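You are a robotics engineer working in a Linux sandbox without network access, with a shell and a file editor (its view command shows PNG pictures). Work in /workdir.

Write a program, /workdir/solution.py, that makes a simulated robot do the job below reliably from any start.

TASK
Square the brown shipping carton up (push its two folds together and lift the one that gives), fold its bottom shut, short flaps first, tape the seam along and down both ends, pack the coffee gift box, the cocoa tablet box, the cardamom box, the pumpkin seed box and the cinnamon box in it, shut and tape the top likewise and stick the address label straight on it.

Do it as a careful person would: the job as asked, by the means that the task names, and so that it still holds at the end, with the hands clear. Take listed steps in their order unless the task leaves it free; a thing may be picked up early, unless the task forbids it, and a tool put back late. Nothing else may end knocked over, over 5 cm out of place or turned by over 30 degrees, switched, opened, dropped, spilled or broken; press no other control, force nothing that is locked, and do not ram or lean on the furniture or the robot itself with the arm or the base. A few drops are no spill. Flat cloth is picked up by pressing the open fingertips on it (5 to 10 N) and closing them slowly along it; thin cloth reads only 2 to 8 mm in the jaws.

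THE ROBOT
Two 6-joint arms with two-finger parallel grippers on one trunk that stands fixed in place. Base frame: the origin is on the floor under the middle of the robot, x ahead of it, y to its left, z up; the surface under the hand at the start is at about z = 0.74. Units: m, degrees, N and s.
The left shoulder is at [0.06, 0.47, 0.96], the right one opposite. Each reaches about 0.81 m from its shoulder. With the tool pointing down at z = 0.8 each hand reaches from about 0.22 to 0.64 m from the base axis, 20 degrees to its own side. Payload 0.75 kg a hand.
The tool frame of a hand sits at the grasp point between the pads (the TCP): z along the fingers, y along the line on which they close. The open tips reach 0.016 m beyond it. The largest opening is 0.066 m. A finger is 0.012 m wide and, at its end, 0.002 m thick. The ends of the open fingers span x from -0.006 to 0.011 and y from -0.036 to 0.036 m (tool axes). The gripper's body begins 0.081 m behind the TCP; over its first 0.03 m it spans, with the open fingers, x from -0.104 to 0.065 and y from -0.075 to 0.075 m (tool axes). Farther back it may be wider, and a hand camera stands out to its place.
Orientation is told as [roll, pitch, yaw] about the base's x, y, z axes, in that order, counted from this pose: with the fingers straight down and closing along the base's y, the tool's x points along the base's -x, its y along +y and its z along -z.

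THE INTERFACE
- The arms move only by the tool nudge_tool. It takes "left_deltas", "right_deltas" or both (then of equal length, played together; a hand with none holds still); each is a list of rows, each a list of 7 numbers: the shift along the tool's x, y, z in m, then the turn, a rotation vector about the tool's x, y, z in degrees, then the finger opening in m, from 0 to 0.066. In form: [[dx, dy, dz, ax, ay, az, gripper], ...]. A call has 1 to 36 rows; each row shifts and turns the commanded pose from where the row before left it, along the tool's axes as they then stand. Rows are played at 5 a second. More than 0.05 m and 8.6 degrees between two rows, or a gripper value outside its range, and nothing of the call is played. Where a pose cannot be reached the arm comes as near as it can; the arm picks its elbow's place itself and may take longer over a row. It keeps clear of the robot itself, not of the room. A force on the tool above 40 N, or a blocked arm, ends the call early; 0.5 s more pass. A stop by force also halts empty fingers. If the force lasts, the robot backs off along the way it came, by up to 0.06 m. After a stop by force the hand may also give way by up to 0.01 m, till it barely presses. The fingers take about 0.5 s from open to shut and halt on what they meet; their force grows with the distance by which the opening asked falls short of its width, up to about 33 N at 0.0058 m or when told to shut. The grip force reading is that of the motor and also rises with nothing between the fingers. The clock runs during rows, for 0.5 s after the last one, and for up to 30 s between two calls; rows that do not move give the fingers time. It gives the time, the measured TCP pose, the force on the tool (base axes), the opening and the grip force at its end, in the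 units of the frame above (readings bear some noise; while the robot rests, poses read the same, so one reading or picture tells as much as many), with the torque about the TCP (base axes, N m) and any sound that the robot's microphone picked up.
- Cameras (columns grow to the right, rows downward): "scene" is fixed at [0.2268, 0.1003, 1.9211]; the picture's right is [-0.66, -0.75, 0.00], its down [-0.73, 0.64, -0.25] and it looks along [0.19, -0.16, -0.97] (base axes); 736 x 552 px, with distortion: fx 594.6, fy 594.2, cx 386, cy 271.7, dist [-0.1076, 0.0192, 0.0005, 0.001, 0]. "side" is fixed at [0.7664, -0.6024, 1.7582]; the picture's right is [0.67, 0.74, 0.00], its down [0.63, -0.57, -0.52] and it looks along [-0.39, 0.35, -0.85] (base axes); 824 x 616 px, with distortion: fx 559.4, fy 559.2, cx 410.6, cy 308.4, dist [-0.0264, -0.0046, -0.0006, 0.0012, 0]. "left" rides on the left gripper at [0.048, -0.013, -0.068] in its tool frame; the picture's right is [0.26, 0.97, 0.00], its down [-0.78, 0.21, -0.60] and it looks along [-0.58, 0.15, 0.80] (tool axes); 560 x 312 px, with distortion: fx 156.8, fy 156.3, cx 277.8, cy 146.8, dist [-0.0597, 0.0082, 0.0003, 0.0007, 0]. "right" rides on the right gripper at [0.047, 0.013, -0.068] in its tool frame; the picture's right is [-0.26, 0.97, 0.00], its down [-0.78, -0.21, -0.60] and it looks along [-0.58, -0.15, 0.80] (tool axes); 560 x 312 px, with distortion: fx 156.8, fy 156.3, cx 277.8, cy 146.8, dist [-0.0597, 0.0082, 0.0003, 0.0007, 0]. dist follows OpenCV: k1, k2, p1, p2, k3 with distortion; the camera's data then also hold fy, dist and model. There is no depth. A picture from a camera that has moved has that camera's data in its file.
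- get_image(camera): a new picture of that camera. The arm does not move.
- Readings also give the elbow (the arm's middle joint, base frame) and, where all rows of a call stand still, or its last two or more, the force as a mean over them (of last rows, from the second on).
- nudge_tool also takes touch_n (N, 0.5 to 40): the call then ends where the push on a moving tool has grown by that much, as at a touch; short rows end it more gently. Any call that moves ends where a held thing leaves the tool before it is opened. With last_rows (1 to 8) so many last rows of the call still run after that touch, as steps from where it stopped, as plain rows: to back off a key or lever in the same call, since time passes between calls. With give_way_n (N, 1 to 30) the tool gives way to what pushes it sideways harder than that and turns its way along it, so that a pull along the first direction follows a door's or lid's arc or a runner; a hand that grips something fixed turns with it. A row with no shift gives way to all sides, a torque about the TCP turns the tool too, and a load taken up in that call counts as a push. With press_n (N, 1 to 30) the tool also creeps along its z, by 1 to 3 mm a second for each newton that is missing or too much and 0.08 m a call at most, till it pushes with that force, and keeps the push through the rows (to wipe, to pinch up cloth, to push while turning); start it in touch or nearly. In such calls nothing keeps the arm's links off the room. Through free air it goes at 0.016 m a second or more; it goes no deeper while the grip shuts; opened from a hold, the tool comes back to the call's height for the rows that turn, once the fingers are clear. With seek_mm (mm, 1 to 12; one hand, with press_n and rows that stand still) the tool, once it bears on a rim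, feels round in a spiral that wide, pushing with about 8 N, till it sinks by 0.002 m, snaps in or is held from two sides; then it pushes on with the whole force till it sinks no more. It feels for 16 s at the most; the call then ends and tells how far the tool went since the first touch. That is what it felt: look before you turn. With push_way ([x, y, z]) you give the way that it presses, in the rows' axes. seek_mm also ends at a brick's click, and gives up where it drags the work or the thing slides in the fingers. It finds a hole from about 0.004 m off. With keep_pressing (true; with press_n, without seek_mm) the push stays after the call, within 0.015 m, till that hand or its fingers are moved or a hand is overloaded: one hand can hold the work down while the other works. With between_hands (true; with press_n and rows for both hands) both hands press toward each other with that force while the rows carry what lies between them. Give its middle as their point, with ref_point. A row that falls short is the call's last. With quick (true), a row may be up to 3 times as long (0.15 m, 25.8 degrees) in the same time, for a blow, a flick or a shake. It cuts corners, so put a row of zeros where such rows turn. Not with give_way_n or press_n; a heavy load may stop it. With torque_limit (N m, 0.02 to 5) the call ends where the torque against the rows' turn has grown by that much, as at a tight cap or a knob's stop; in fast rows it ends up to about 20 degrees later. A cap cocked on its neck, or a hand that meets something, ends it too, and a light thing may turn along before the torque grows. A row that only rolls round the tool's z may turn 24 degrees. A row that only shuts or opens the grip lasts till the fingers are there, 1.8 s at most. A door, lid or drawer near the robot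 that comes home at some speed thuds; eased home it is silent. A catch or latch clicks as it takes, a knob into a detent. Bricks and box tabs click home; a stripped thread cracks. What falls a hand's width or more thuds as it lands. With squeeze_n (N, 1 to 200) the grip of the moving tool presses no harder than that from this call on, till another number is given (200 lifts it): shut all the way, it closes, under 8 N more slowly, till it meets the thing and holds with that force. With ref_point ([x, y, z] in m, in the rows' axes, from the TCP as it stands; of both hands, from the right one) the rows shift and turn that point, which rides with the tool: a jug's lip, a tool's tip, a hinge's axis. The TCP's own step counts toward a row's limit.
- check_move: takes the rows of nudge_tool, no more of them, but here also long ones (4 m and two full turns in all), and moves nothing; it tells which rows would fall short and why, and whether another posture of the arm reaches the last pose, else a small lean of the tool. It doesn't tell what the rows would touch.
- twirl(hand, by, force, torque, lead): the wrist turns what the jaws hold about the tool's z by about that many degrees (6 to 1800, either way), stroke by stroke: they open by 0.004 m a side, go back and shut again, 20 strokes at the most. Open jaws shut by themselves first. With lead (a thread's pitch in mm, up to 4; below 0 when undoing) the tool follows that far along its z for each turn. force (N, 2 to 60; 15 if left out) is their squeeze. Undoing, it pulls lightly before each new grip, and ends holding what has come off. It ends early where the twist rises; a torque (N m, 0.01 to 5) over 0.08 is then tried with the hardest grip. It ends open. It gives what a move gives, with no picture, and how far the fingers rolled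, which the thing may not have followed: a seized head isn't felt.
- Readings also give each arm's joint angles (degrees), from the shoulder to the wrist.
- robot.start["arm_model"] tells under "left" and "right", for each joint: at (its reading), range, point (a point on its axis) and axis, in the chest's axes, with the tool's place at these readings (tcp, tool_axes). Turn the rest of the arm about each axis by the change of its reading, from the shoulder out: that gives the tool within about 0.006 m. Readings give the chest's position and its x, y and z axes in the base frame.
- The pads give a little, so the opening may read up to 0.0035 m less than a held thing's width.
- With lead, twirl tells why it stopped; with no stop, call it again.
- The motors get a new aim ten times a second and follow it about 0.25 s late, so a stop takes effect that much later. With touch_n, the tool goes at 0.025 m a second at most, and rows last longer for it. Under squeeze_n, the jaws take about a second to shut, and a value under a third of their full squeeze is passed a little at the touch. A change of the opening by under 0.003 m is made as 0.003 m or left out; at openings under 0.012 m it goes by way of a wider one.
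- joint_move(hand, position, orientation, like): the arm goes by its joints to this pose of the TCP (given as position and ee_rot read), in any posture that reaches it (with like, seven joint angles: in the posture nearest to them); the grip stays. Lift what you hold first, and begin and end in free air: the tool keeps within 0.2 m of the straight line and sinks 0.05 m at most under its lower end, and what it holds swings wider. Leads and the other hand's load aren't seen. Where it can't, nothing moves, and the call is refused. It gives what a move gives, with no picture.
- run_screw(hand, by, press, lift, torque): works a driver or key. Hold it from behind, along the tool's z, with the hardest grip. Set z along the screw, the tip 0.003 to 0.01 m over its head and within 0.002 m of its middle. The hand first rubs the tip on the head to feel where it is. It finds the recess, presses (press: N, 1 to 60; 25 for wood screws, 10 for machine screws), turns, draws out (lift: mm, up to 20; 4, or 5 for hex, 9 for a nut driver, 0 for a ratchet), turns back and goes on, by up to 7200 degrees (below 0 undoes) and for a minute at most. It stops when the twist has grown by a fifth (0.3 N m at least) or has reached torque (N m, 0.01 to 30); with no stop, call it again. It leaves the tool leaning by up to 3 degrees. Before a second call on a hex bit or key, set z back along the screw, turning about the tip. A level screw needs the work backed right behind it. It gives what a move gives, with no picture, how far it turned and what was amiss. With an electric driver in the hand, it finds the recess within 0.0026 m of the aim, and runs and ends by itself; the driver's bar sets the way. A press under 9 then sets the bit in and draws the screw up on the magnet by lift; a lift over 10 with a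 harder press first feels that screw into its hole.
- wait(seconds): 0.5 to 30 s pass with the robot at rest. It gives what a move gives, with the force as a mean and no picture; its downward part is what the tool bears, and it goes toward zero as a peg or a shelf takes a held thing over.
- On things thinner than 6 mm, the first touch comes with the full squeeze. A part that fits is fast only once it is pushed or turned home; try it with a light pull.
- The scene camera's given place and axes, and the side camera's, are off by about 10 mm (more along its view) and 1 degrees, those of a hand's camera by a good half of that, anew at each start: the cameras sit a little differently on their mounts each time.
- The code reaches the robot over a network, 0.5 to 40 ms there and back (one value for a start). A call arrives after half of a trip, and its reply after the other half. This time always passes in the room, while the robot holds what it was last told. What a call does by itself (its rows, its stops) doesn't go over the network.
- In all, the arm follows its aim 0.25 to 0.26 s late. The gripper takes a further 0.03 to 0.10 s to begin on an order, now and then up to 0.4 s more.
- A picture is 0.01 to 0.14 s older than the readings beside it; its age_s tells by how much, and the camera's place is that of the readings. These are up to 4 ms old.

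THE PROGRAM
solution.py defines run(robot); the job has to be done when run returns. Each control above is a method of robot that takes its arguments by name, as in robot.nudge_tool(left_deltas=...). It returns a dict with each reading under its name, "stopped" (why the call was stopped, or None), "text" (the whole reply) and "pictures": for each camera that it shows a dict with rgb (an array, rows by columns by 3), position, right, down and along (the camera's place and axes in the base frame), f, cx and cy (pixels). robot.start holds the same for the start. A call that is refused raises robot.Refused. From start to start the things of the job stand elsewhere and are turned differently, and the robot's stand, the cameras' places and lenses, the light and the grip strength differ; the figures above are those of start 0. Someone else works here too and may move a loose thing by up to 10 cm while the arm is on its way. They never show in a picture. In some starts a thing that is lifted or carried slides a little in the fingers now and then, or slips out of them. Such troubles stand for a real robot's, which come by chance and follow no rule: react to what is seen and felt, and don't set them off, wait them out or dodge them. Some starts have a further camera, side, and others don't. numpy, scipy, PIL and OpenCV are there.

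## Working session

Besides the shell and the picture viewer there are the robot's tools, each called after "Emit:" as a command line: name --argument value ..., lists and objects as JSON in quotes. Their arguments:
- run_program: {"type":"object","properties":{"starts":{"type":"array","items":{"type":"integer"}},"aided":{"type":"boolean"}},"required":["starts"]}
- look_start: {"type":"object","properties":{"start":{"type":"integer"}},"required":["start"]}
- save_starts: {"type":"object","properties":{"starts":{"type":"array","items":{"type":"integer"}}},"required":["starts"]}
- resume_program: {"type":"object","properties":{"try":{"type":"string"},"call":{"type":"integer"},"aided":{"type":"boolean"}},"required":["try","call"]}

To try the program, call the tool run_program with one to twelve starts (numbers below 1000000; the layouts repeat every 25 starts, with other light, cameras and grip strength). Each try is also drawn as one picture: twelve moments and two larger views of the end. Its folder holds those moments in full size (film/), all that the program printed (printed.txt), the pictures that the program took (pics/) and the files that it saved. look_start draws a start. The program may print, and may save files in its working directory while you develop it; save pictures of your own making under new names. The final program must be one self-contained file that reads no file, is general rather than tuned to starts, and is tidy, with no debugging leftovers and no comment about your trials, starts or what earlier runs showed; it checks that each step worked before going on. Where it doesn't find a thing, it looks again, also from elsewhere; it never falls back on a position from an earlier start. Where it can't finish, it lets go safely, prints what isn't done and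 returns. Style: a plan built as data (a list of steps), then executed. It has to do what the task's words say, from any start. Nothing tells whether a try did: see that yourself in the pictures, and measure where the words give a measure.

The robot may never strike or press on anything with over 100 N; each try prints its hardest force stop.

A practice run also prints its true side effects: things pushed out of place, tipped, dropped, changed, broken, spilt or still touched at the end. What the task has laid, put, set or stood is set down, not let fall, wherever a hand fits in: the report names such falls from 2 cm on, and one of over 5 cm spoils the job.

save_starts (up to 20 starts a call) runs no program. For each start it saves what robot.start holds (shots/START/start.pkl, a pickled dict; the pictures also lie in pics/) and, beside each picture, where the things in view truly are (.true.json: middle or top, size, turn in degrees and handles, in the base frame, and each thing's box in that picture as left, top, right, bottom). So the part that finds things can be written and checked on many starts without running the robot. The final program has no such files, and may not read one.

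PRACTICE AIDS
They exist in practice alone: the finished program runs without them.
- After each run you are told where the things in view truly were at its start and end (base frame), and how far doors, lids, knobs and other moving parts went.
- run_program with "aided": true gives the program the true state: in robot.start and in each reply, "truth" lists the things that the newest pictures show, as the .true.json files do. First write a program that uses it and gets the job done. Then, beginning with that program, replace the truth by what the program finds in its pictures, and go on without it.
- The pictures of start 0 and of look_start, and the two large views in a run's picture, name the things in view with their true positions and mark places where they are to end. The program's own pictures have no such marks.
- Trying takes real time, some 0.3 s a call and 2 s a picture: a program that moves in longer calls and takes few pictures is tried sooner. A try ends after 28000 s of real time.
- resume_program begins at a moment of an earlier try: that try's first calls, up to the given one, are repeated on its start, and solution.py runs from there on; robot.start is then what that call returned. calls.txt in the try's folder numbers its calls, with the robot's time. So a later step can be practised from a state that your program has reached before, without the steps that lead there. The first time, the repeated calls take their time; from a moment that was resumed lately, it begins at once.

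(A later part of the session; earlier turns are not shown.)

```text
start 3016: the program ran to its end; ended at 1143 s after 481 calls; force stops 1, the hardest at 40 N; side effects: none; picture: runs/121_start3016/film.png
truly, at the start (base frame, m): brown shipping carton middle [0.374, 0.001, 0.742], turned -74.0 degrees; coffee gift box middle [0.381, 0.206, 0.76], turned -5.0 degrees; brown shipping carton inside top [0.331, -0.012, 0.828], turned -74.0 degrees; cocoa tablet box middle [0.325, 0.39, 0.758], turned -107.0 degrees; cardamom box middle [0.499, 0.313, 0.755], turned -7.0 degrees; pumpkin seed box middle [0.536, -0.598, 0.756], turned -63.0 degrees; cinnamon box middle [0.38, -0.523, 0.754], turned -90.0 degrees; address label middle [0.625, 0.279, 0.815], turned -125.0 degrees; brown shipping carton left top flap middle [0.45, 0.059, 0.749], turned to 0.0 degrees (shut 90.0, open 0.0); brown shipping carton back bottom flap middle [0.331, -0.189, 0.752], turned to 0.0 degrees (shut 90.0, open 0.0); brown shipping carton left wall middle [0.364, 0.034, 0.749], turned to 2.0 degrees (shut 90.0, open 0.0); brown shipping carton back wall middle [0.421, -0.163, 0.752], turned to 178.0 degrees (shut 90.0, open 0.0); brown shipping carton right bottom flap middle [0.344, -0.221, 0.745], turned to -0.0 degrees (shut 90.0, open 0.0); brown shipping carton front bottom flap middle [0.283, -0.025, 0.742], turned to 0.0 degrees (shut 90.0, open 0.0); brown shipping carton right wall middle [0.431, -0.196, 0.745], turned to 2.0 degrees (shut 90.0, open 0.0); brown shipping carton front top flap middle [0.464, 0.027, 0.742], turned to 0.0 degrees (shut 90.0, open 0.0)
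truly, at the end (base frame, m): brown shipping carton middle [0.378, -0.132, 0.792], turned 156.0 degrees; coffee gift box middle [0.443, -0.122, 0.767], turned 69.0 degrees; brown shipping carton inside top [0.414, -0.053, 0.748], turned 156.0 degrees; cocoa tablet box middle [0.343, -0.073, 0.765], turned -113.0 degrees; cardamom box middle [0.389, 0.001, 0.762], turned 65.0 degrees; pumpkin seed box middle [0.483, -0.035, 0.763], turned -113.0 degrees; cinnamon box middle [0.476, -0.047, 0.793], turned 68.0 degrees; address label middle [0.433, -0.018, 0.845], turned -113.0 degrees
truly, parts that move: brown shipping carton left top flap turns from 90 (shut) to 0 (open) degrees: 0 at the start, -1.4 to 106.9 on the way, 90 at the end; brown shipping carton back bottom flap turns from 90 (shut) to 0 (open) degrees: 0 at the start, -5 to 90.3 on the way, 90 at the end; brown shipping carton left wall turns from 90 (shut) to 0 (open) degrees: 2 at the start, 2 to 135 on the way, 92 at the end; brown shipping carton back wall turns from 90 (shut) to 0 (open) degrees: 178 at the start, 45 to 178 on the way, 88 at the end; brown shipping carton right bottom flap turns from 90 (shut) to 0 (open) degrees: -0 at the start, -0 to 172 on the way, 89.7 at the end; brown shipping carton front bottom flap turns from 90 (shut) to 0 (open) degrees: 0 at the start, -1.2 to 90.3 on the way, 90 at the end; brown shipping carton right wall turns from 90 (shut) to 0 (open) degrees: 2 at the start, 2 to 135 on the way, 92 at the end; brown shipping carton front top flap turns from 90 (shut) to 0 (open) degrees: 0 at the start, -6.1 to 90.3 on the way, 90.1 at the end
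Trouble: the coffee gift box has slipped from the fingers

start 3018: the program ran to its end; ended at 1126 s after 472 calls; force stops 0; side effects: none; picture: runs/121_start3018/film.png
truly, at the start (base frame, m): coffee gift box middle [0.374, 0.431, 0.76], turned 115.0 degrees; brown shipping carton inside top [0.425, 0.065, 0.828], turned -90.0 degrees; cocoa tablet box middle [0.344, 0.289, 0.758], turned 29.0 degrees; cardamom box middle [0.499, 0.476, 0.755], turned -13.0 degrees; pumpkin seed box middle [0.341, -0.486, 0.756], turned -132.0 degrees; cinnamon box middle [0.518, -0.547, 0.754], turned -114.0 degrees; address label middle [0.58, 0.31, 0.815], turned -90.0 degrees; brown shipping carton back bottom flap middle [0.376, -0.105, 0.752], turned to 0.0 degrees (shut 90.0, open 0.0); brown shipping carton left bottom flap middle [0.38, 0.1, 0.749], turned to 0.0 degrees (shut 90.0, open 0.0); brown shipping carton right bottom flap middle [0.38, -0.14, 0.745], turned to -0.0 degrees (shut 90.0, open 0.0); brown shipping carton left wall middle [0.47, 0.1, 0.749], turned to 2.0 degrees (shut 90.0, open 0.0); brown shipping carton front bottom flap middle [0.376, 0.065, 0.742], turned to 0.0 degrees (shut 90.0, open 0.0); brown shipping carton back wall middle [0.47, -0.105, 0.752], turned to 178.0 degrees (shut 90.0, open 0.0); brown shipping carton right wall middle [0.47, -0.14, 0.745], turned to 2.0 degrees (shut 90.0, open 0.0); brown shipping carton left top flap middle [0.56, 0.1, 0.749], turned to 0.0 degrees (shut 90.0, open 0.0); brown shipping carton back top flap middle [0.564, -0.105, 0.752], turned to 0.0 degrees (shut 90.0, open 0.0)
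truly, at the end (base frame, m): brown shipping carton middle [0.397, -0.136, 0.792], turned 158.0 degrees; coffee gift box middle [0.469, -0.127, 0.767], turned -109.0 degrees; brown shipping carton inside top [0.43, -0.056, 0.748], turned 158.0 degrees; cocoa tablet box middle [0.364, -0.076, 0.765], turned 70.0 degrees; cardamom box middle [0.407, 0.003, 0.762], turned -112.0 degrees; pumpkin seed box middle [0.499, -0.037, 0.763], turned 68.0 degrees; cinnamon box middle [0.499, -0.047, 0.793], turned -111.0 degrees; address label middle [0.45, -0.021, 0.845], turned -112.0 degrees
truly, parts that move: brown shipping carton back bottom flap turns from 90 (shut) to 0 (open) degrees: 0 at the start, -4.8 to 90.3 on the way, 90 at the end; brown shipping carton left bottom flap turns from 90 (shut) to 0 (open) degrees: 0 at the start, -2 to 172 on the way, 89.7 at the end; brown shipping carton right bottom flap turns from 90 (shut) to 0 (open) degrees: -0 at the start, -0.8 to 172 on the way, 89.8 at the end; brown shipping carton left wall turns from 90 (shut) to 0 (open) degrees: 2 at the start, 2 to 135 on the way, 92 at the end; brown shipping carton front bottom flap turns from 90 (shut) to 0 (open) degrees: 0 at the start, -1 to 90.3 on the way, 90 at the end; brown shipping carton back wall turns from 90 (shut) to 0 (open) degrees: 178 at the start, 45 to 178 on the way, 88 at the end; brown shipping carton right wall turns from 90 (shut) to 0 (open) degrees: 2 at the start, 2 to 135 on the way, 92 at the end; brown shipping carton left top flap turns from 90 (shut) to 0 (open) degrees: 0 at the start, -1.3 to 103.4 on the way, 89.8 at the end

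start 3020: the program ran to its end; ended at 1279 s after 550 calls; force stops 0; side effects: none; picture: runs/121_start3020/film.png
truly, at the start (base frame, m): brown shipping carton middle [0.47, 0.115, 0.742], turned -90.0 degrees; coffee gift box middle [0.381, 0.304, 0.76], turned -93.0 degrees; brown shipping carton inside top [0.425, 0.115, 0.828], turned -90.0 degrees; cocoa tablet box middle [0.365, 0.39, 0.758], turned -90.0 degrees; cardamom box middle [0.564, 0.488, 0.755], turned 156.0 degrees; pumpkin seed box middle [0.386, -0.456, 0.756], turned -98.0 degrees; cinnamon box middle [0.561, -0.448, 0.754], turned 89.0 degrees; address label middle [0.58, 0.36, 0.815], turned -90.0 degrees; brown shipping carton back bottom flap middle [0.376, -0.055, 0.752], turned to 0.0 degrees (shut 90.0, open 0.0); brown shipping carton back wall middle [0.47, -0.055, 0.752], turned to 178.0 degrees (shut 90.0, open 0.0); brown shipping carton front bottom flap middle [0.376, 0.115, 0.742], turned to 0.0 degrees (shut 90.0, open 0.0); brown shipping carton left bottom flap middle [0.38, 0.15, 0.749], turned to 0.0 degrees (shut 90.0, open 0.0); brown shipping carton back top flap middle [0.564, -0.055, 0.752], turned to 0.0 degrees (shut 90.0, open 0.0); brown shipping carton left wall middle [0.47, 0.15, 0.749], turned to 2.0 degrees (shut 90.0, open 0.0); red tape gun middle [0.479, -0.278, 0.769], turned 5.0 degrees; brown shipping carton front top flap middle [0.564, 0.115, 0.742], turned to 0.0 degrees (shut 90.0, open 0.0)
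truly, at the end (base frame, m): brown shipping carton middle [0.377, -0.147, 0.792], turned 153.0 degrees; coffee gift box middle [0.45, -0.142, 0.767], turned 67.0 degrees; brown shipping carton inside top [0.416, -0.069, 0.748], turned 153.0 degrees; cocoa tablet box middle [0.345, -0.089, 0.765], turned -115.0 degrees; cardamom box middle [0.397, -0.012, 0.762], turned 66.0 degrees; pumpkin seed box middle [0.486, -0.053, 0.763], turned 64.0 degrees; cinnamon box middle [0.482, -0.064, 0.793], turned 66.0 degrees; address label middle [0.58, 0.36, 0.815], turned -90.0 degrees
truly, parts that move: brown shipping carton back bottom flap turns from 90 (shut) to 0 (open) degrees: 0 at the start, -5.3 to 90.4 on the way, 90 at the end; brown shipping carton back wall turns from 90 (shut) to 0 (open) degrees: 178 at the start, 45 to 178 on the way, 88 at the end; brown shipping carton front bottom flap turns from 90 (shut) to 0 (open) degrees: 0 at the start, -1.3 to 90.3 on the way, 90 at the end; brown shipping carton left bottom flap turns from 90 (shut) to 0 (open) degrees: 0 at the start, -1.1 to 172 on the way, 89.7 at the end; brown shipping carton back top flap turns from 90 (shut) to 0 (open) degrees: 0 at the start, -1.5 to 90.3 on the way, 90.3 at the end; brown shipping carton left wall turns from 90 (shut) to 0 (open) degrees: 2 at the start, 2 to 135 on the way, 92 at the end; brown shipping carton front top flap turns from 90 (shut) to 0 (open) degrees: 0 at the start, -7.7 to 90.3 on the way, 90.1 at the end; brown shipping carton left top flap turns from 90 (shut) to 0 (open) degrees: 0 at the start, -1.4 to 103.7 on the way, 90 at the end
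Trouble: the cocoa tablet box is not between the fingers
Trouble: the tape gun has slipped from the fingers
Trouble: the tape gun is not to be found
Trouble: the tape gun is not to be found

start 3022: the program ran to its end; ended at 1128 s after 474 calls; force stops 0; side effects: none; picture: runs/121_start3022/film.png
truly, at the start (base frame, m): brown shipping carton middle [0.483, 0.14, 0.742], turned -93.0 degrees; coffee gift box middle [0.415, 0.305, 0.76], turned -90.0 degrees; brown shipping carton inside top [0.439, 0.142, 0.828], turned -93.0 degrees; cocoa tablet box middle [0.412, 0.396, 0.758], turned 133.0 degrees; cardamom box middle [0.419, 0.507, 0.755], turned -29.0 degrees; pumpkin seed box middle [0.523, -0.485, 0.756], turned -141.0 degrees; cinnamon box middle [0.602, -0.386, 0.754], turned -100.0 degrees; address label middle [0.568, 0.369, 0.815], turned -81.0 degrees; label feeder middle [0.594, 0.373, 0.777], turned -81.0 degrees; brown shipping carton left bottom flap middle [0.395, 0.179, 0.749], turned to 0.0 degrees (shut 90.0, open 0.0); brown shipping carton left wall middle [0.485, 0.175, 0.749], turned to 2.0 degrees (shut 90.0, open 0.0); brown shipping carton front bottom flap middle [0.39, 0.145, 0.742], turned to 0.0 degrees (shut 90.0, open 0.0); brown shipping carton left top flap middle [0.575, 0.171, 0.749], turned to 0.0 degrees (shut 90.0, open 0.0); brown shipping carton front top flap middle [0.577, 0.136, 0.742], turned to 0.0 degrees (shut 90.0, open 0.0)
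truly, at the end (base frame, m): brown shipping carton middle [0.382, -0.143, 0.792], turned 156.0 degrees; coffee gift box middle [0.455, -0.137, 0.767], turned 71.0 degrees; brown shipping carton inside top [0.417, -0.064, 0.748], turned 156.0 degrees; cocoa tablet box middle [0.35, -0.086, 0.765], turned 67.0 degrees; cardamom box middle [0.394, -0.009, 0.762], turned -113.0 degrees; pumpkin seed box middle [0.488, -0.049, 0.763], turned -113.0 degrees; cinnamon box middle [0.482, -0.06, 0.793], turned -113.0 degrees; address label middle [0.438, -0.028, 0.845], turned -114.0 degrees
truly, parts that move: brown shipping carton left bottom flap turns from 90 (shut) to 0 (open) degrees: 0 at the start, -0.8 to 172 on the way, 89.7 at the end; brown shipping carton left wall turns from 90 (shut) to 0 (open) degrees: 2 at the start, 2 to 135 on the way, 92.1 at the end; brown shipping carton front bottom flap turns from 90 (shut) to 0 (open) degrees: 0 at the start, -1.7 to 90.4 on the way, 90 at the end; brown shipping carton left top flap turns from 90 (shut) to 0 (open) degrees: 0 at the start, -1.3 to 106.1 on the way, 90 at the end; brown shipping carton front top flap turns from 90 (shut) to 0 (open) degrees: 0 at the start, -8.6 to 90.3 on the way, 90.1 at the end; brown shipping carton back top flap turns from 90 (shut) to 0 (open) degrees: 0 at the start, -1.8 to 90.3 on the way, 90.3 at the end; brown shipping carton back bottom flap turns from 90 (shut) to 0 (open) degrees: 0 at the start, -5.6 to 90.3 on the way, 90 at the end; brown shipping carton back wall turns from 90 (shut) to 0 (open) degrees: 178 at the start, 45 to 178 on the way, 87.9 at the end

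start 3023: the program ran to its end; ended at 1378 s after 541 calls; force stops 0; side effects: none; picture: runs/121_start3023/film.png
truly, at the start (base frame, m): coffee gift box middle [0.448, 0.207, 0.76], turned 108.0 degrees; brown shipping carton inside top [0.425, 0.015, 0.828], turned -90.0 degrees; cocoa tablet box middle [0.479, 0.324, 0.758], turned 45.0 degrees; cardamom box middle [0.384, 0.423, 0.755], turned -172.0 degrees; pumpkin seed box middle [0.338, -0.568, 0.756], turned 60.0 degrees; cinnamon box middle [0.554, -0.558, 0.754], turned -162.0 degrees; address label middle [0.58, 0.26, 0.815], turned -90.0 degrees; brown shipping carton left bottom flap middle [0.38, 0.05, 0.749], turned to 0.0 degrees (shut 90.0, open 0.0); brown shipping carton back bottom flap middle [0.376, -0.155, 0.752], turned to 0.0 degrees (shut 90.0, open 0.0); brown shipping carton front bottom flap middle [0.376, 0.015, 0.742], turned to 0.0 degrees (shut 90.0, open 0.0); brown shipping carton right bottom flap middle [0.38, -0.19, 0.745], turned to -0.0 degrees (shut 90.0, open 0.0); brown shipping carton left wall middle [0.47, 0.05, 0.749], turned to 2.0 degrees (shut 90.0, open 0.0); brown shipping carton back wall middle [0.47, -0.155, 0.752], turned to 178.0 degrees (shut 90.0, open 0.0); brown shipping carton right wall middle [0.47, -0.19, 0.745], turned to 2.0 degrees (shut 90.0, open 0.0); brown shipping carton left top flap middle [0.56, 0.05, 0.749], turned to 0.0 degrees (shut 90.0, open 0.0); label feeder middle [0.606, 0.26, 0.777], turned -90.0 degrees
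truly, at the end (base frame, m): brown shipping carton middle [0.394, -0.178, 0.792], turned 165.0 degrees; coffee gift box middle [0.46, -0.161, 0.767], turned 76.0 degrees; brown shipping carton inside top [0.416, -0.094, 0.748], turned 165.0 degrees; cocoa tablet box middle [0.351, -0.126, 0.765], turned -102.0 degrees; cardamom box middle [0.386, -0.045, 0.762], turned -105.0 degrees; pumpkin seed box middle [0.485, -0.07, 0.763], turned -105.0 degrees; cinnamon box middle [0.477, -0.079, 0.793], turned -105.0 degrees; address label middle [0.58, 0.26, 0.815], turned -90.0 degrees
truly, parts that move: brown shipping carton left bottom flap turns from 90 (shut) to 0 (open) degrees: 0 at the start, 0 to 172 on the way, 89.7 at the end; brown shipping carton back bottom flap turns from 90 (shut) to 0 (open) degrees: 0 at the start, -4.4 to 90.3 on the way, 90 at the end; brown shipping carton front bottom flap turns from 90 (shut) to 0 (open) degrees: 0 at the start, -0.5 to 90.4 on the way, 90 at the end; brown shipping carton right bottom flap turns from 90 (shut) to 0 (open) degrees: -0 at the start, -0.4 to 172 on the way, 89.7 at the end; brown shipping carton left wall turns from 90 (shut) to 0 (open) degrees: 2 at the start, 2 to 135 on the way, 91.9 at the end; brown shipping carton back wall turns from 90 (shut) to 0 (open) degrees: 178 at the start, 45 to 178 on the way, 88.1 at the end; brown shipping carton right wall turns from 90 (shut) to 0 (open) degrees: 2 at the start, 2 to 135 on the way, 91.9 at the end; brown shipping carton left top flap turns from 90 (shut) to 0 (open) degrees: 0 at the start, -1.3 to 106.8 on the way, 90 at the end
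Trouble: the tape gun has slipped from the fingers
Trouble: the tape gun is not to be found
Trouble: the tape gun is not to be found
Trouble: the tape gun is not to be found
```

```bash
cd /workdir; python tools/brief.py 121 8 | cut -c1-240
```

```text
== 121_start3003
   tape_near_end:SND 418 snap rip snap rip; label 0.95 [-2 43] -0.30; The carton is done | last rub_label
== 121_start3004
    orange [0.09 0.1 0.11 0.11];  confirm 249 coco hand 0.67; label 0.95 [-3 36] -0.00; The carton is done | last rub_label
== 121_start3006
   tape_near_end:SND 400 snap rip snap rip; label 0.95 [1 38] 0.32; The carton is done | last rub_label
== 121_start3009
  @ pack_box_coco 260
      seen 260 [403 5] [157 90 0 0 0 0] err [1 3] yaw -0.5 th -2.2 match 0.80
      confirm 260 coff scene 0.13
     done 5s 260 th=92 c [402 2 792] yaw=-22.2 roll=180 lag [-2 -2 2] [-2 -2 4]
      confirm 265 coco hand 0.77
      over 265 coco [342 361] 148 err [-2 1] -1.0
     room [24]
      coco lifted 271 hand [-52 -76 60] tilt 0 lag [3 -1 -1] gap 0.0
     TROUBLE 271 pack_box_coco the cocoa tablet box is not between the fingers
     at 271 th=92 c [402 2 792] yaw=-22.2 roll=180 bb=90 rb=90 lag [-3 0 -1] [-2 -2 4]
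   tape_near_end:SND 447 snap rip; rub_label:REACH 513; label 0.95 [1 43] -0.30; The carton is done | last rub_label
== 121_start3010
   label 0.95 [2 40] -0.10; The carton is done | last rub_label
== 121_start3014
    confirm 265 card hand 0.15; tape_near_end:SND 407 snap rip; put_gun_back:STOP 417 row 34 (right hand): the held thing left the tool; the comman; put_gun_back:SND 417 thud thud
  @ put_gun_back 412
      409 want [139 15] 46 true [139 -4 6] al 48 ax [1 3] lag [3 3 -7] slid [-2 0] 0.3 fl 90 90 90 rips 0
     SND 410 snap
      410 want [139 12] 52 true [139 -4 4] al 53 ax [1 3] lag [4 3 -7] slid [-2 0] 0.3 fl 90 90 90 rips 0
     done 0s 412 th=92 c [414 -47 792] yaw=-22.8 roll=180 bb=90 bt=90 ft=90 lt=90 rt=90 lag [2 0 -1] [2 4 -7]
     STOP 417 stopped in row 34 (right hand): the held thing left the tool; the commanded pose is now th
     SND 417 thud thud
     over 421 roller in hand [171 -2 -139] turn [-23.4 16.3 128.8] gap 0.0 lag [-1 -1 -1] [-19 28 103 71 109 -161]
     TROUBLE 421 put_gun_back the tape gun has slipped from the fingers
     at 421 th=92 c [414 -47 792] yaw=-22.7 roll=180 fb=90 lb=90 bt=90 ft=90 lt=90 rt=90 lag [-4 -2 2] [-1 -1 -1]
    confirm 446 tape hand 0.00;  confirm 453 tape hand 0.00;  confirm 460 tape hand 0.00;  confirm 467 tape hand 0.00
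  @ take_gun 440
      confirm 449 tape scene 0.00
      confirm 453 tape hand 0.00
      confirm 456 tape scene 0.00
      confirm 456 tape scene 0.00
      confirm 460 tape hand 0.00
      confirm 463 tape scene 0.00
      confirm 463 tape scene 0.00
      confirm 467 tape hand 0.00
     TROUBLE 468 take_gun the tape gun is not to be found
     at 468 th=92 c [414 -55 792] yaw=-24.1 roll=180 bb=90 fb=90 rb=90 bt=90 ft=90 rt=90 lag [2 -13 31] [-1 -2 -2]
    confirm 498 tape hand 0.00;  confirm 504 tape hand 0.00;  confirm 511 tape hand 0.00;  confirm 518 tape hand 0.00
  @ take_gun 492
      confirm 501 tape scene 0.00
      confirm 504 tape hand 0.00
      confirm 507 tape scene 0.00
      confirm 507 tape scene 0.00
      confirm 511 tape hand 0.00
      confirm 514 tape scene 0.00
      confirm 514 tape scene 0.00
      confirm 518 tape hand 0.00
     TROUBLE 519 take_gun the tape gun is not to be found
     at 519 th=92 c [414 -64 792] yaw=-26.1 roll=180 bb=90 fb=90 rb=90 bt=90 ft=90 rt=90 lag [2 -12 31] [-1 0 -1]
    confirm 549 tape hand 0.00;  confirm 556 tape hand 0.00;  confirm 563 tape hand 0.00;  confirm 569 tape hand 0.00
  @ take_gun 543
      confirm 552 tape scene 0.00
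      confirm 556 tape hand 0.00
      confirm 559 tape scene 0.00
      confirm 559 tape scene 0.00
      confirm 563 tape hand 0.00
      confirm 566 tape scene 0.00
      confirm 566 tape scene 0.00
      confirm 569 tape hand 0.00
     TROUBLE 570 take_gun the tape gun is not to be found
     at 570 th=92 c [414 -71 792] yaw=-27.9 roll=180 fb=90 rb=90 bt=90 ft=90 lt=90 rt=90 lag [4 -14 31] [-1 -1 -2]
    | last let_go
== 121_start3015
    orange [0.21 0.2 0.2 0.2 0.2 0.19 0.17 0.16 0.15 0.13 0.11 0.09];  confirm 289 pump hand 0.00;  orange [0.19 0.18 0.18 0.17 0.17 0.16 0.14 0.14 0.12 0.09 0.06 0.03]
  @ check_tape 428
     done 0s 417 th=92 c [412 -49 792] yaw=-19.9 roll=180 bb=90 rb=90 bt=90 ft=90 lt=90 rt=90 lag [2 1 -5] [1 -2 -3]
     over 423 roller in hand [183 31 9] turn [-0.4 -2.2 0.6] gap 0.0218 lag [0 -1 0] [-13 26 106 77 104 -160]
     laid 425 roller in hand [186 29 -2] turn [0. 0.2 -0.2] gap 0.0218 lag [-1 0 -1] [26 29 110 0 41 -161]
     done 0s 428 STALE th=92 c [412 -49 792] yaw=-19.9 roll=180 fb=90 lb=90 rb=90 bt=90 ft=90 lt=90 rt=90 lag [-6 1 2] [0 1 2]
      seen 429 [412 -50] [161 87 90 90 90 90] err [-1 -1] yaw 0.5 th -4.9 match 0.82
      orange [0.19 0.18 0.18 0.17 0.17 0.16 0.14 0.14 0.12 0.09 0.06 0.03]
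     TROUBLE 429 check_tape the seam is not taped all along
     at 429 STALE th=92 c [412 -49 792] yaw=-19.9 roll=180 fb=90 lb=90 rb=90 bt=90 ft=90 lt=90 rt=90 lag [-6 1 2] [0 1 2]
    orange [0.19 0.19 0.19 0.18 0.17 0.16 0.15 0.14 0.13 0.1 0.07 0.04]
  @ check_tape 509
     done 0s 496 th=92 c [414 -57 792] yaw=-21.2 roll=180 bb=90 rb=90 bt=90 ft=90 lt=90 rt=90 lag [1 -1 -4] [0 3 -2]
     over 504 roller in hand [188 33 3] turn [-0.1 -0.3 1.1] gap 0.0218 lag [-1 0 -1] [-13 26 106 76 104 -160]
     laid 506 roller in hand [192 31 -1] turn [-0.1 -0.3 0.3] gap 0.0218 lag [-2 0 0] [26 28 112 0 41 -161]
     done 0s 509 STALE th=92 c [414 -57 792] yaw=-21.1 roll=180 fb=90 lb=90 rb=90 bt=90 ft=90 lt=90 rt=90 lag [-3 -3 5] [0 1 2]
      seen 510 [414 -58] [159 87 90 90 90 90] err [0 -1] yaw 0.3 th -5.2 match 0.80
      orange [0.19 0.19 0.19 0.18 0.17 0.16 0.15 0.14 0.13 0.1 0.07 0.04]
     TROUBLE 510 check_tape the seam is not taped all along
     at 510 STALE th=92 c [414 -57 792] yaw=-21.1 roll=180 fb=90 lb=90 rb=90 bt=90 ft=90 lt=90 rt=90 lag [-3 -3 5] [0 1 2]
   tape_near_end:SND 576 rip snap rip; tape_near_end:SND 577 snap rip;  orange [0.19 0.18 0.19 0.18 0.18 0.17 0.16 0.15 0.13 0.11 0.08 0.04]
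  @ check_tape 590
     done 0s 579 th=92 c [415 -65 792] yaw=-23.3 roll=180 bb=90 rb=90 bt=90 ft=90 lt=90 rt=90 lag [0 5 1] [2 0 -3]
     over 585 roller in hand [182 31 -1] turn [0.1 0.8 0.5] gap 0.0218 lag [-1 0 0] [-12 26 106 76 104 -160]
     laid 587 roller in hand [187 30 -1] turn [-0.1 -0.3 -0.1] gap 0.0218 lag [0 2 0] [27 28 112 0 41 -161]
     done 0s 590 STALE th=92 c [415 -65 792] yaw=-23.3 roll=180 fb=90 lb=90 rb=90 bt=90 ft=90 lt=90 rt=90 lag [-4 -4 4] [-1 1 2]
      seen 591 [415 -66] [157 87 90 90 90 90] err [0 -1] yaw 0.4 th -5.1 match 0.79
      orange [0.19 0.18 0.19 0.18 0.18 0.17 0.16 0.15 0.13 0.11 0.08 0.04]
     TROUBLE 591 check_tape the seam is not taped all along
     at 591 STALE th=92 c [415 -65 792] yaw=-23.3 roll=180 fb=90 lb=90 rb=90 bt=90 ft=90 lt=90 rt=90 lag [-4 -4 4] [-1 1 2]
    orange [0.19 0.19 0.18 0.18 0.18 0.17 0.16 0.14 0.13 0.11 0.07 0.05]
  @ check_tape 673
     done 0s 660 th=92 c [416 -69 792] yaw=-25.0 roll=180 bb=90 rb=90 bt=90 ft=90 lt=90 rt=90 lag [2 -1 -5] [5 1 -4]
     over 668 roller in hand [188 30 9] turn [-0.4 -2.5 0.1] gap 0.0218 lag [0 0 0] [-12 27 105 76 105 -161]
     laid 670 roller in hand [192 31 -3] turn [0. 0.3 0.3] gap 0.0218 lag [-3 -1 -2] [27 27 113 0 40 -160]
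     done 0s 673 STALE th=92 c [416 -69 792] yaw=-24.9 roll=180 fb=90 lb=90 rb=90 bt=90 ft=90 lt=90 rt=90 lag [-5 1 3] [0 2 3]
      seen 674 [416 -70] [155 87 90 90 90 90] err [0 -1] yaw 0.3 th -5.2 match 0.79
      orange [0.19 0.19 0.18 0.18 0.18 0.17 0.16 0.14 0.13 0.11 0.07 0.05]
     TROUBLE 674 check_tape the seam is not taped all along
     at 674 STALE th=92 c [416 -69 792] yaw=-24.9 roll=180 fb=90 lb=90 rb=90 bt=90 ft=90 lt=90 rt=90 lag [-5 1 3] [0 2 3]
    | last let_go
== 121_start3016
   open_carton:STOP 39 row 7 (left hand):  40 N ; pack_box_coff:STOP 224 row 6 (left hand): the held thing left the tool; the commande; pack_box_coff:SND 224 thud
  @ pack_box_coff 212
      confirm 217 coff hand 0.82
      over 217 coff [372 229] 267 err [1 2] 1.6
     room [27]
      coff lifted 223 hand [7 2 16] tilt 1 lag [3 0 -5] gap 0.0528
     STOP 224 stopped in row 6 (left hand): the held thing left the tool; the commanded pose is now the
     SND 224 thud
      coff over 229 hand [-157 -317 92] tilt 0 at [101 227 13] yaw -56 lag [0 0 3] gap 0.0
     TROUBLE 229 pack_box_coff the coffee gift box has slipped from the fingers
     at 229 th=92 c [402 4 792] yaw=-21.4 roll=180 fb=90 lag [0 1 3] [2 2 3]
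   tape_near_end:SND 420 snap rip; label 0.95 [0 40] 0.65; The carton is done | last rub_label
== 121_start3018
   tape_near_end:SND 408 snap rip snap rip; label 0.95 [-3 39] -0.03; The carton is done | last rub_label
== 121_start3020
   pack_box_coco:STOP 253 row 6 (left hand): the held thing left the tool; the commande
  @ pack_box_coco 242
      confirm 242 coff scene 0.13
     done 3s 242 th=92 c [401 1 792] yaw=-22.4 roll=180 lag [-3 -1 3] [-1 -2 -2]
      confirm 248 coco hand 0.83
      over 248 coco [359 388] 178 err [-4 -1] -2.1
     room [52]
     STOP 253 stopped in row 6 (left hand): the held thing left the tool; the commanded pose is now the
      coco lifted 254 hand [4 2 58] tilt 0 lag [-1 0 -3] gap 0.0
     TROUBLE 254 pack_box_coco the cocoa tablet box is not between the fingers
     at 254 th=92 c [401 1 792] yaw=-22.4 roll=180 bb=90 rb=90 lag [1 0 -3] [-1 -2 -1]
    confirm 291 card hand 0.15; put_gun_back:STOP 445 row 17 (right hand): the held thing left the tool; the comman; put_gun_back:SND 445 thud
  @ put_gun_back 442
      439 want [139 15] 46 true [138 -7 11] al 46 ax [1 2] lag [1 0 -6] slid [-2 0] -0.1 fl 90 90 90 rips 0
     SND 440 snap
      440 want [139 12] 52 true [139 -8 10] al 52 ax [1 2] lag [2 0 -5] slid [-2 0] -0.1 fl 90 90 90 rips 0
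     done 0s 442 th=92 c [415 -56 792] yaw=-23.5 roll=180 bb=90 bt=90 ft=90 lt=90 rt=90 lag [-1 -2 -7] [3 0 -7]
     STOP 445 stopped in row 17 (right hand): the held thing left the tool; the commanded pose is now th
     SND 445 thud
     over 450 roller in hand [202 -107 -41] turn [94. -31. 134.5] gap 0.0 lag [0 0 1] [-14 27 105 80 103 -161]
     TROUBLE 450 put_gun_back the tape gun has slipped from the fingers
     at 450 th=92 c [415 -56 792] yaw=-23.5 roll=180 fb=90 lb=90 bt=90 ft=90 lt=90 rt=90 lag [-1 -2 -2] [0 0 1]
    confirm 475 tape hand 0.00;  confirm 482 tape hand 0.00;  confirm 488 tape hand 0.00;  confirm 493 tape hand 0.00
  @ take_gun 469
      confirm 478 tape scene 0.00
      confirm 482 tape hand 0.00
      confirm 485 tape scene 0.00
      confirm 485 tape scene 0.00
      confirm 488 tape hand 0.00
      confirm 491 tape scene 0.00
      confirm 491 tape scene 0.00
      confirm 493 tape hand 0.00
     TROUBLE 494 take_gun the tape gun is not to be found
     at 494 th=92 c [415 -64 792] yaw=-25.4 roll=180 bb=90 fb=90 bt=90 ft=90 lt=90 rt=90 lag [4 -13 31] [0 1 -3]
    confirm 523 tape hand 0.00;  confirm 530 tape hand 0.00;  confirm 536 tape hand 0.00;  confirm 542 tape hand 0.00
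  @ take_gun 518
      confirm 526 tape scene 0.00
      confirm 530 tape hand 0.00
      confirm 533 tape scene 0.00
      confirm 533 tape scene 0.00
      confirm 536 tape hand 0.00
      confirm 539 tape scene 0.00
      confirm 539 tape scene 0.00
      confirm 542 tape hand 0.00
     TROUBLE 543 take_gun the tape gun is not to be found
     at 543 th=92 c [415 -72 792] yaw=-27.1 roll=180 bb=90 fb=90 bt=90 ft=90 lt=90 rt=90 lag [5 -12 31] [1 -3 -4]
    | last let_go
== 121_start3022
   label 0.95 [-1 41] -0.45; The carton is done | last rub_label
== 121_start3023
   tape_near_end:SND 385 snap rip; put_gun_back:STOP 395 row 33 (right hand): the held thing left the tool; the comman; put_gun_back:SND 395 thud
  @ put_gun_back 390
      387 want [139 15] 46 true [138 -9 6] al 47 ax [2 1] lag [0 2 -4] slid [-3 1] -0.3 fl 90 90 90 rips 0
     SND 388 snap
      388 want [139 12] 52 true [141 -8 6] al 54 ax [2 2] lag [1 2 -2] slid [-3 1] -0.3 fl 90 90 90 rips 0
     done 0s 390 th=92 c [415 -68 792] yaw=-11.0 roll=180 bb=90 bt=90 ft=90 lt=90 rt=90 lag [4 3 -5] [1 3 -1]
     STOP 395 stopped in row 33 (right hand): the held thing left the tool; the commanded pose is now th
     SND 395 thud
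     over 398 roller in hand [168 -73 34] turn [-0.9 0.6 138.1] gap 0.0 lag [0 -1 -1] [-27 27 104 70 110 -161]
     TROUBLE 398 put_gun_back the tape gun has slipped from the fingers
     at 398 th=92 c [415 -68 792] yaw=-10.9 roll=180 fb=90 ft=90 lt=90 rt=90 lag [-3 -2 -1] [0 -1 -1]
   lid 121 0.81;  confirm 422 tape hand 0.00;  confirm 428 tape hand 0.00;  confirm 434 tape hand 0.00;  confirm 441 tape hand 0.00
  @ take_gun 417
      confirm 425 tape scene 0.00
      confirm 428 tape hand 0.00
      confirm 431 tape scene 0.00
      confirm 431 tape scene 0.00
      confirm 434 tape hand 0.00
      confirm 437 tape scene 0.00
      confirm 437 tape scene 0.00
      confirm 441 tape hand 0.00
     TROUBLE 442 take_gun the tape gun is not to be found
     at 442 th=92 c [416 -74 792] yaw=-12.2 roll=180 bb=90 fb=90 rb=90 bt=90 ft=90 rt=90 lag [6 -13 33] [0 -1 -1]
   lid 121 0.82; lid 121 0.84;  confirm 470 tape hand 0.00;  confirm 477 tape hand 0.00;  confirm 483 tape hand 0.00;  confirm 488 tape hand 0.00
  @ take_gun 466
      confirm 473 tape scene 0.00
      confirm 477 tape hand 0.00
      confirm 480 tape scene 0.00
      confirm 480 tape scene 0.00
      confirm 483 tape hand 0.00
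      confirm 486 tape scene 0.00
      confirm 486 tape scene 0.00
      confirm 488 tape hand 0.00
     TROUBLE 489 take_gun the tape gun is not to be found
     at 489 th=92 c [417 -81 792] yaw=-13.3 roll=180 bb=90 fb=90 rb=90 bt=90 ft=90 rt=90 lag [5 -11 33] [0 2 -2]
   lid 121 0.81; lid 121 0.84;  confirm 517 tape hand 0.00;  confirm 522 tape hand 0.00;  confirm 528 tape hand 0.00;  confirm 533 tape hand 0.00
  @ take_gun 513
      confirm 520 tape scene 0.00
      confirm 522 tape hand 0.00
      confirm 525 tape scene 0.00
      confirm 525 tape scene 0.00
      confirm 528 tape hand 0.00
      confirm 531 tape scene 0.00
      confirm 531 tape scene 0.00
      confirm 533 tape hand 0.00
     TROUBLE 534 take_gun the tape gun is not to be found
     at 534 th=92 c [418 -88 792] yaw=-14.9 roll=180 bb=90 fb=90 rb=90 bt=90 ft=90 rt=90 lag [6 -12 33] [1 0 -2]
    | last let_go
```

```bash
cd /workdir && wc -l src/*.py && cat src/h_tape.py
```

```text
   155 src/a_geometry.py
   340 src/b_motion.py
   285 src/c_sight.py
   190 src/d_things.py
   159 src/e_job.py
   173 src/f_square.py
   124 src/g_fold.py
   243 src/h_tape.py
   173 src/i_pack.py
    98 src/j_label.py
   105 src/z_plan.py
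  2045 total


# --------------------------------------------------------------------------- the tape gun

GRIP = Pose(vec(0.045, 0, 0), DOWN @ rot_z(180))  # the tool on the gun's handle
ROLLER, ROLLER_RADIUS = vec(0.2293, -0.031, 0), 0.0173
OVER_FLAPS = 1.06  # at this height the roller passes over standing flaps
STIFFNESS = 500  # of the arm that holds the gun, in N/m
END, TOP = vec(LENGTH / 2, LONG_HINGE) + SHEET / 2 + ROLLER_RADIUS  # where the roller's axis runs
TWIST = vec(0.001, 0, 0, 0, 0, 2.5)  # a small shift and turn of the gun in the fingers
DRAWN_OUT = vec(0.004, 0, 0, 0, 0, 0)  # of them by the pull of the tape
HANGING_HIGH, HANGING_LOW = Posture((20, 0, 65, 0, 25, 0), 0), Posture((20, 0, 118, 0, -28, 0), 0)


def on_gun(arm, gun):
    """The pose in which to take the lying gun, as near to its direction as the wrist rolls."""
    point = gun.centre + GRIP.p[0] * heading(gun.yaw) + (GUN_LEVEL - 0.002) * Z
    poses = (Pose(point, rot_z(gun.yaw - turn) @ GRIP.R, 0.055) for turn in range(360))
    return next(pose for pose in poses if -167 < arm.joints_for(arm.eased(pose))[5] < 0)


def rolling_up(arm, grasp):
    """Poses that stand the gun up on its roller, since held level it would twist out of the fingers."""
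    yaw, foot, poses, pitch = yaw_of(grasp.R[:, 0]), vec(0.193, -0.036, -0.029), [], 0
    for roll, least in ((0, 12), (6, 24), (16, 34), (30, 42), (45, 48), (60, 52), (75, 56), (90, 60)):
        for pitch in range(max(pitch, least), 90):
            axes = rot_z(yaw) @ rot_y(pitch) @ rot_x(roll)
            drawn = foot[0] * (1 - cos(pitch)) + (grasp.p[0] - 0.4) * ramp(roll, 0, 30)
            pose = Pose(grasp.p + (rot_z(yaw) - axes) @ foot - drawn * heading(yaw), axes @ GRIP.R, 0)
            if -171 < arm.joints_for(pose, vec(0, 0, 0, 45, 90, -170))[5] < 0:
                break
        poses.append(pose)
    return poses


def with_roller_at(point, yaw, pitch, slip=(0,) * 6):
    """The tool's pose with the roller at the point and the handle rising from it toward yaw."""
    axes = rot_z(yaw + 180) @ rot_x(90) @ rot_z(-pitch)
    return Pose(point - axes @ (ROLLER - GRIP.p + slip[:3]), axes @ rotation(slip[3:]).T @ GRIP.R, 0)


def roller_of(tool):
    return tool.p + tool.R @ GRIP.R.T @ (ROLLER - GRIP.p)


def holds_gun(arm):
    return 0.017 < arm.gap < 0.028


def take_gun(job):
    rig, arm = job.rig, job.rig.right
    job.hover_over("tape gun", arm, partial(on_gun, arm), 0.07)
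    grasp = on_gun(arm, job.loose["tape gun"])
    rig.move(right=backed(grasp, 0.033), step=0.012)
    rig.move(right=grasp, step=0.008)
    rig.settle("right")
    rig.grip(right=0)
    inhand('shut')
    require(holds_gun(arm), "the gun's handle is not between the fingers")
    rising = rolling_up(arm, grasp)
    rig.move(right=rising, step=0.012, turn=4)
    job.taken, job.gun_place = Taken(arm, "tape gun", grasp), job.gun_place or grasp
    inhand('rolled')
    rig.move(right=shifted(rising[-1], 0.07 * Z))
    rig.settle("right")
    inhand('up')
    require(holds_gun(arm), "the tape gun has slipped from the fingers")
    rig.move(right=with_roller_at(vec(0.48, -0.4, 1), 165, 75), step=0.02, turn=5)
    rig.move(right=HANGING_HIGH, step=0.02, turn=5, by_joints=True)
    inhand('high')
    rig.leap(arm, HANGING_LOW)
    rig.settle("right")
    inhand('low')
    require(holds_gun(arm), "the tape gun has slipped from the fingers")


def held_gun(tool, *slip):
    axes = tool.R @ GRIP.R.T @ rotation(slip[3:])
    return placed(GUN_TAPE, tool.p + axes @ (slip[:3] - GRIP.p), axes)


class Stroke:
    """Leads the roller over the carton. A stage is a place along and up, the gun's pitch, a push along the seam and a weight."""

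    def __init__(self, job):
        self.job, self.rig, self.arm = job, job.rig, job.rig.right
        self.slip = vec(-0.005, 0, 0, 0, 3, 0)  # how the gun is shifted and turned in the fingers
        self.high = 0  # how far the arm runs above its goal

    def look(self):
        """Measure the slip from above and from the left hand."""
        gun = Shape(partial(held_gun, self.arm.pose), ("tape", "not tape"), self.slip, (0.004, 0.003, 0.004, 1, 5, 2))
        views = self.job.glance(), self.job.eyes.look("left")
        require(views[0], "the carton is not where it was")
        sightings = fit([(view, gun) for view in views], [gun], (24, 12, 5, 3))
        inhand('measured %s %s' % (mm((rotation(gun.value[3:]) @ (gun.value[:3] - GRIP.p + ROLLER)) @ GRIP.R), ['%.2f' % match([s]) for s in sightings]))
        require(match(sightings) > 0.2, "the tape gun does not hang as it should")
        self.slip = gun.value

    def pose(self, along, up, pitch, push=0, weight=0):
        force, loose = vec(push, -weight), vec(-sin(pitch + 9), cos(pitch + 9))  # the handle gives this way in the fingers
        bend, site = force @ loose / 280, self.job.site
        along, up = vec(along, up - self.high) + force / STIFFNESS + bend * loose
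        aside = 0.0004 * abs(push) - 0.0008 * max(weight, 0) + 0.001 + 0.003 * ramp(along, 0.1, 0.14)  # the arm gives sideways too
        return with_roller_at(site.at(along, aside, up), site.yaw, pitch - np.degrees(bend / 0.187), self.slip)

    def fly(self, *stages):
        self.rig.move(right=[self.pose(*stage) for stage in stages], step=0.012)

    def roll(self, *stages):
        """Go slowly through the stages; returns what was heard."""
        del self.rig.sounds[:]
        self.rig.move(right=[self.pose(*stage) for stage in stages], step=0.004, turn=3, rest=0)
        rolled('', stages[-1])
        return self.rig.sounds

    def lay(self, stage):
        """Roll along the top, and bear down harder till tape is heard to come off; returns whether it is."""
        for _ in range(4):
            heard = self.roll(stage)
            if self.arm.lag[2] > 0.024:  # the gun has slid out of the fingers a little
                self.slip = self.slip + 2 * DRAWN_OUT
            if "rip" in heard:
                return True
            self.high += 0.004
        return False

    def twist(self, weak, firm):
        """Allow for so many twists of the gun in a weak grip and in a firm one."""
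        self.slip = self.slip + TWIST * np.interp(self.arm.squeeze, (18, 33), (weak, firm))

    def bear(self, stage, force):
        """Roll along a wall; returns whether tape is heard to come off.

        The gun twists away in the fingers, so the hand turns after it till then, or till the arm feels the force."""
        way = np.sign(stage[3])
        for _ in range(6):
            if "rip" in self.roll(stage) or -way * self.arm.lag @ self.job.site.along > force / STIFFNESS or abs(self.slip[5]) > 33:
                break
            self.twist(way, way)
        return "rip" in self.rig.sounds


def tape_far_end(job):
    """Roll the tape up the far end and over the edge."""
    stroke = job.stroke = Stroke(job)
    stroke.fly((-0.18, 0.1, 85))
    job.rig.settle("right")
    stroke.look()
    stroke.fly((-END - 0.035, 0.015, 85), (-END - 0.008, 0.02, 85))
    hanging, caught = stroke.slip, []
    stroke.twist(3.5, 0)
    for up, pitch in ((0.02, 84), (0.038, 83), (0.056, 82)):
        stroke.high = stroke.arm.lag[2]
        caught.append(stroke.bear((-END, up, pitch, 10), 5.5))
    require(any(caught), "the tape has not caught on the carton")
    stroke.slip = hanging
    stuck = "rip" in stroke.roll((-END, 0.058, 82, 1), (-END + 0.003, TOP + 0.015, 83), (-0.116, TOP + 0.02, 83))
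    stroke.slip = hanging + DRAWN_OUT
    stroke.look()
    stroke.high = 0
    (stroke.roll if stuck else stroke.lay)((-0.116, TOP, 80, 0, 6))
    require(stroke.lay((-0.09, TOP, 76, 0.5, 5)), "the tape has not caught on the flaps")


def beside_seam(site, up):
    return tips_at(site.at(0.02, 0.066, LONG_HINGE + up), aim(-Z - 0.75 * site.across - 0.7 * site.along, y=site.across), 0)


def tape_seam(job):
    """Make way with the left hand, and roll the tape along the seam."""
    rig, site, stroke = job.rig, job.site, job.stroke
    rig.move(left=shifted(rig.left.goal, 0.065 * Z), step=0.008)
    rig.move(left=[on_seam(site, 0.04, 0.03, 0.066, 0, 32, 20), beside_seam(site, 0.04)])
    rig.move(left=beside_seam(site, -0.019), step=0.008)
    for along, pitch in zip(np.linspace(-0.06, 0.095, 6), np.linspace(69, 34, 6)):
        require(stroke.lay((along, TOP, pitch, 1.5, 4)), "the tape does not stick along the seam")
    job.glance()


def tape_near_end(job):
    """Roll the tape over the edge and down the near end, and cut it."""
    stroke = job.stroke
    stroke.roll((0.12, TOP, 33, 2.5, 3), (END, TOP, 32, 3), (END + 0.006, TOP - 0.01, 30, 2))
    stroke.high = stroke.arm.lag[2]
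    stroke.roll((END, 0.038, 30, -5.5, 1))
    stroke.twist(-6, -2.5)
    for up in (0.038, 0.022, 0.006):
        stroke.bear((END, up, 30, -5.5, 1), 4.3)
    cut = any("snap" in stroke.roll((END + out, up, pitch, -3, -1))  # the blade cuts only a taut tape
              for out, up, pitch in ((0, 0.018, 38), (0, 0.015, 46), (0, 0.012, 52), (0, 0.009, 58), (0.01, 0.004, 62),
                                     (0.025, 0, 66), (0.04, -0.004, 66), (0.055, -0.008, 66)))
    stroke.fly((END + 0.045, 0.012, 60), (END + 0.045, 0.11, 60))
    job.rig.move(left=backed(beside_seam(job.site, 0.02), 0.08))
    require(cut or "snap" in job.rig.sounds, "the tape has not been cut")


def put_gun_back(job):
    rig, arm, site = job.rig, job.rig.right, job.site
    rig.swing(left=PARKED)
    if arm.q[4] < 0:
        rig.move(right=with_roller_at(flat(site.at(-0.03, -0.12, 0)) + OVER_FLAPS * Z, site.yaw, 80), step=0.02, turn=5)
        rig.move(right=HANGING_LOW, step=0.02, turn=5, by_joints=True)
        rig.leap(arm, HANGING_HIGH)
    laid = shifted(job.gun_place, 0.002 * Z - 0.012 * job.gun_place.R[:, 0], 0)  # taping draws the gun out of the fingers
    rising = rolling_up(arm, laid)
    rig.move(right=[with_roller_at(vec(0.48, -0.4, 1), 165, 75), shifted(rising[-1], 0.07 * Z)], step=0.02, turn=5)
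    rig.settle("right")
    inhand('over')
    require(holds_gun(arm), "the tape gun has slipped from the fingers")
    rig.move(right=rising[::-1] + [laid], step=0.012, turn=4)
    inhand('laid')
    rig.grip(right=0.055)
    rig.move(right=backed(arm.goal, 0.12), step=0.015)
    job.taken = job.gun_place = None
    arm.trim[:] = 0
    rig.swing(right=PARKED)


def taped(view, site, middles):
    """Whether the view has the tape, which is redder than the card beside it, at all those points of the seam's line."""
    lanes = np.array(middles)[:, None] + np.outer((-0.016, -0.005, 0.005, 0.016, -0.055, 0.055), site.across)
    red = view.sample(view.colours, view.project(lanes.reshape(-1, 3)).reshape(len(lanes), -1, 2))[..., 0]
    log('   orange', (red[:, :4].mean(1) - np.median(red[:, 4:])).round(2))
    keep(view)
    return red[:, :4].mean(1).min() > np.median(red[:, 4:]) + 0.06


def end_taped(view, site, way):
    carton = Carton(site, SHUT, 0, 0)
    fit([(view, carton)], [carton], (6, 3))
    return taped(view, carton.site, [carton.site.at(way * (LENGTH + SHEET) / 2, 0, up) for up in (0.038, 0.028, 0.017, 0.004)])


def check_tape(job):
    """Look at the seam from above, and at either end of it from a hand."""
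    view, site = job.glance(), job.site
    require(view and taped(view, site, [site.at(along, 0, LONG_HINGE) for along in np.linspace(-0.11, 0.11, 12)]),
            "the seam is not taped all along")
    job.rig.swing(*(Pose(site.at(way * 0.22, way * 0.13, 0.09), rot_z(site.yaw + 52 + way * 90) @ DOWN, OPEN) for way in (1, -1)))
    tails = [end_taped(job.eyes.look(side), site, way) for side, way in zip(SIDES, (1, -1))]
    job.rig.swing(PARKED, PARKED)
    require(all(tails), "the tape does not run down both ends")
```

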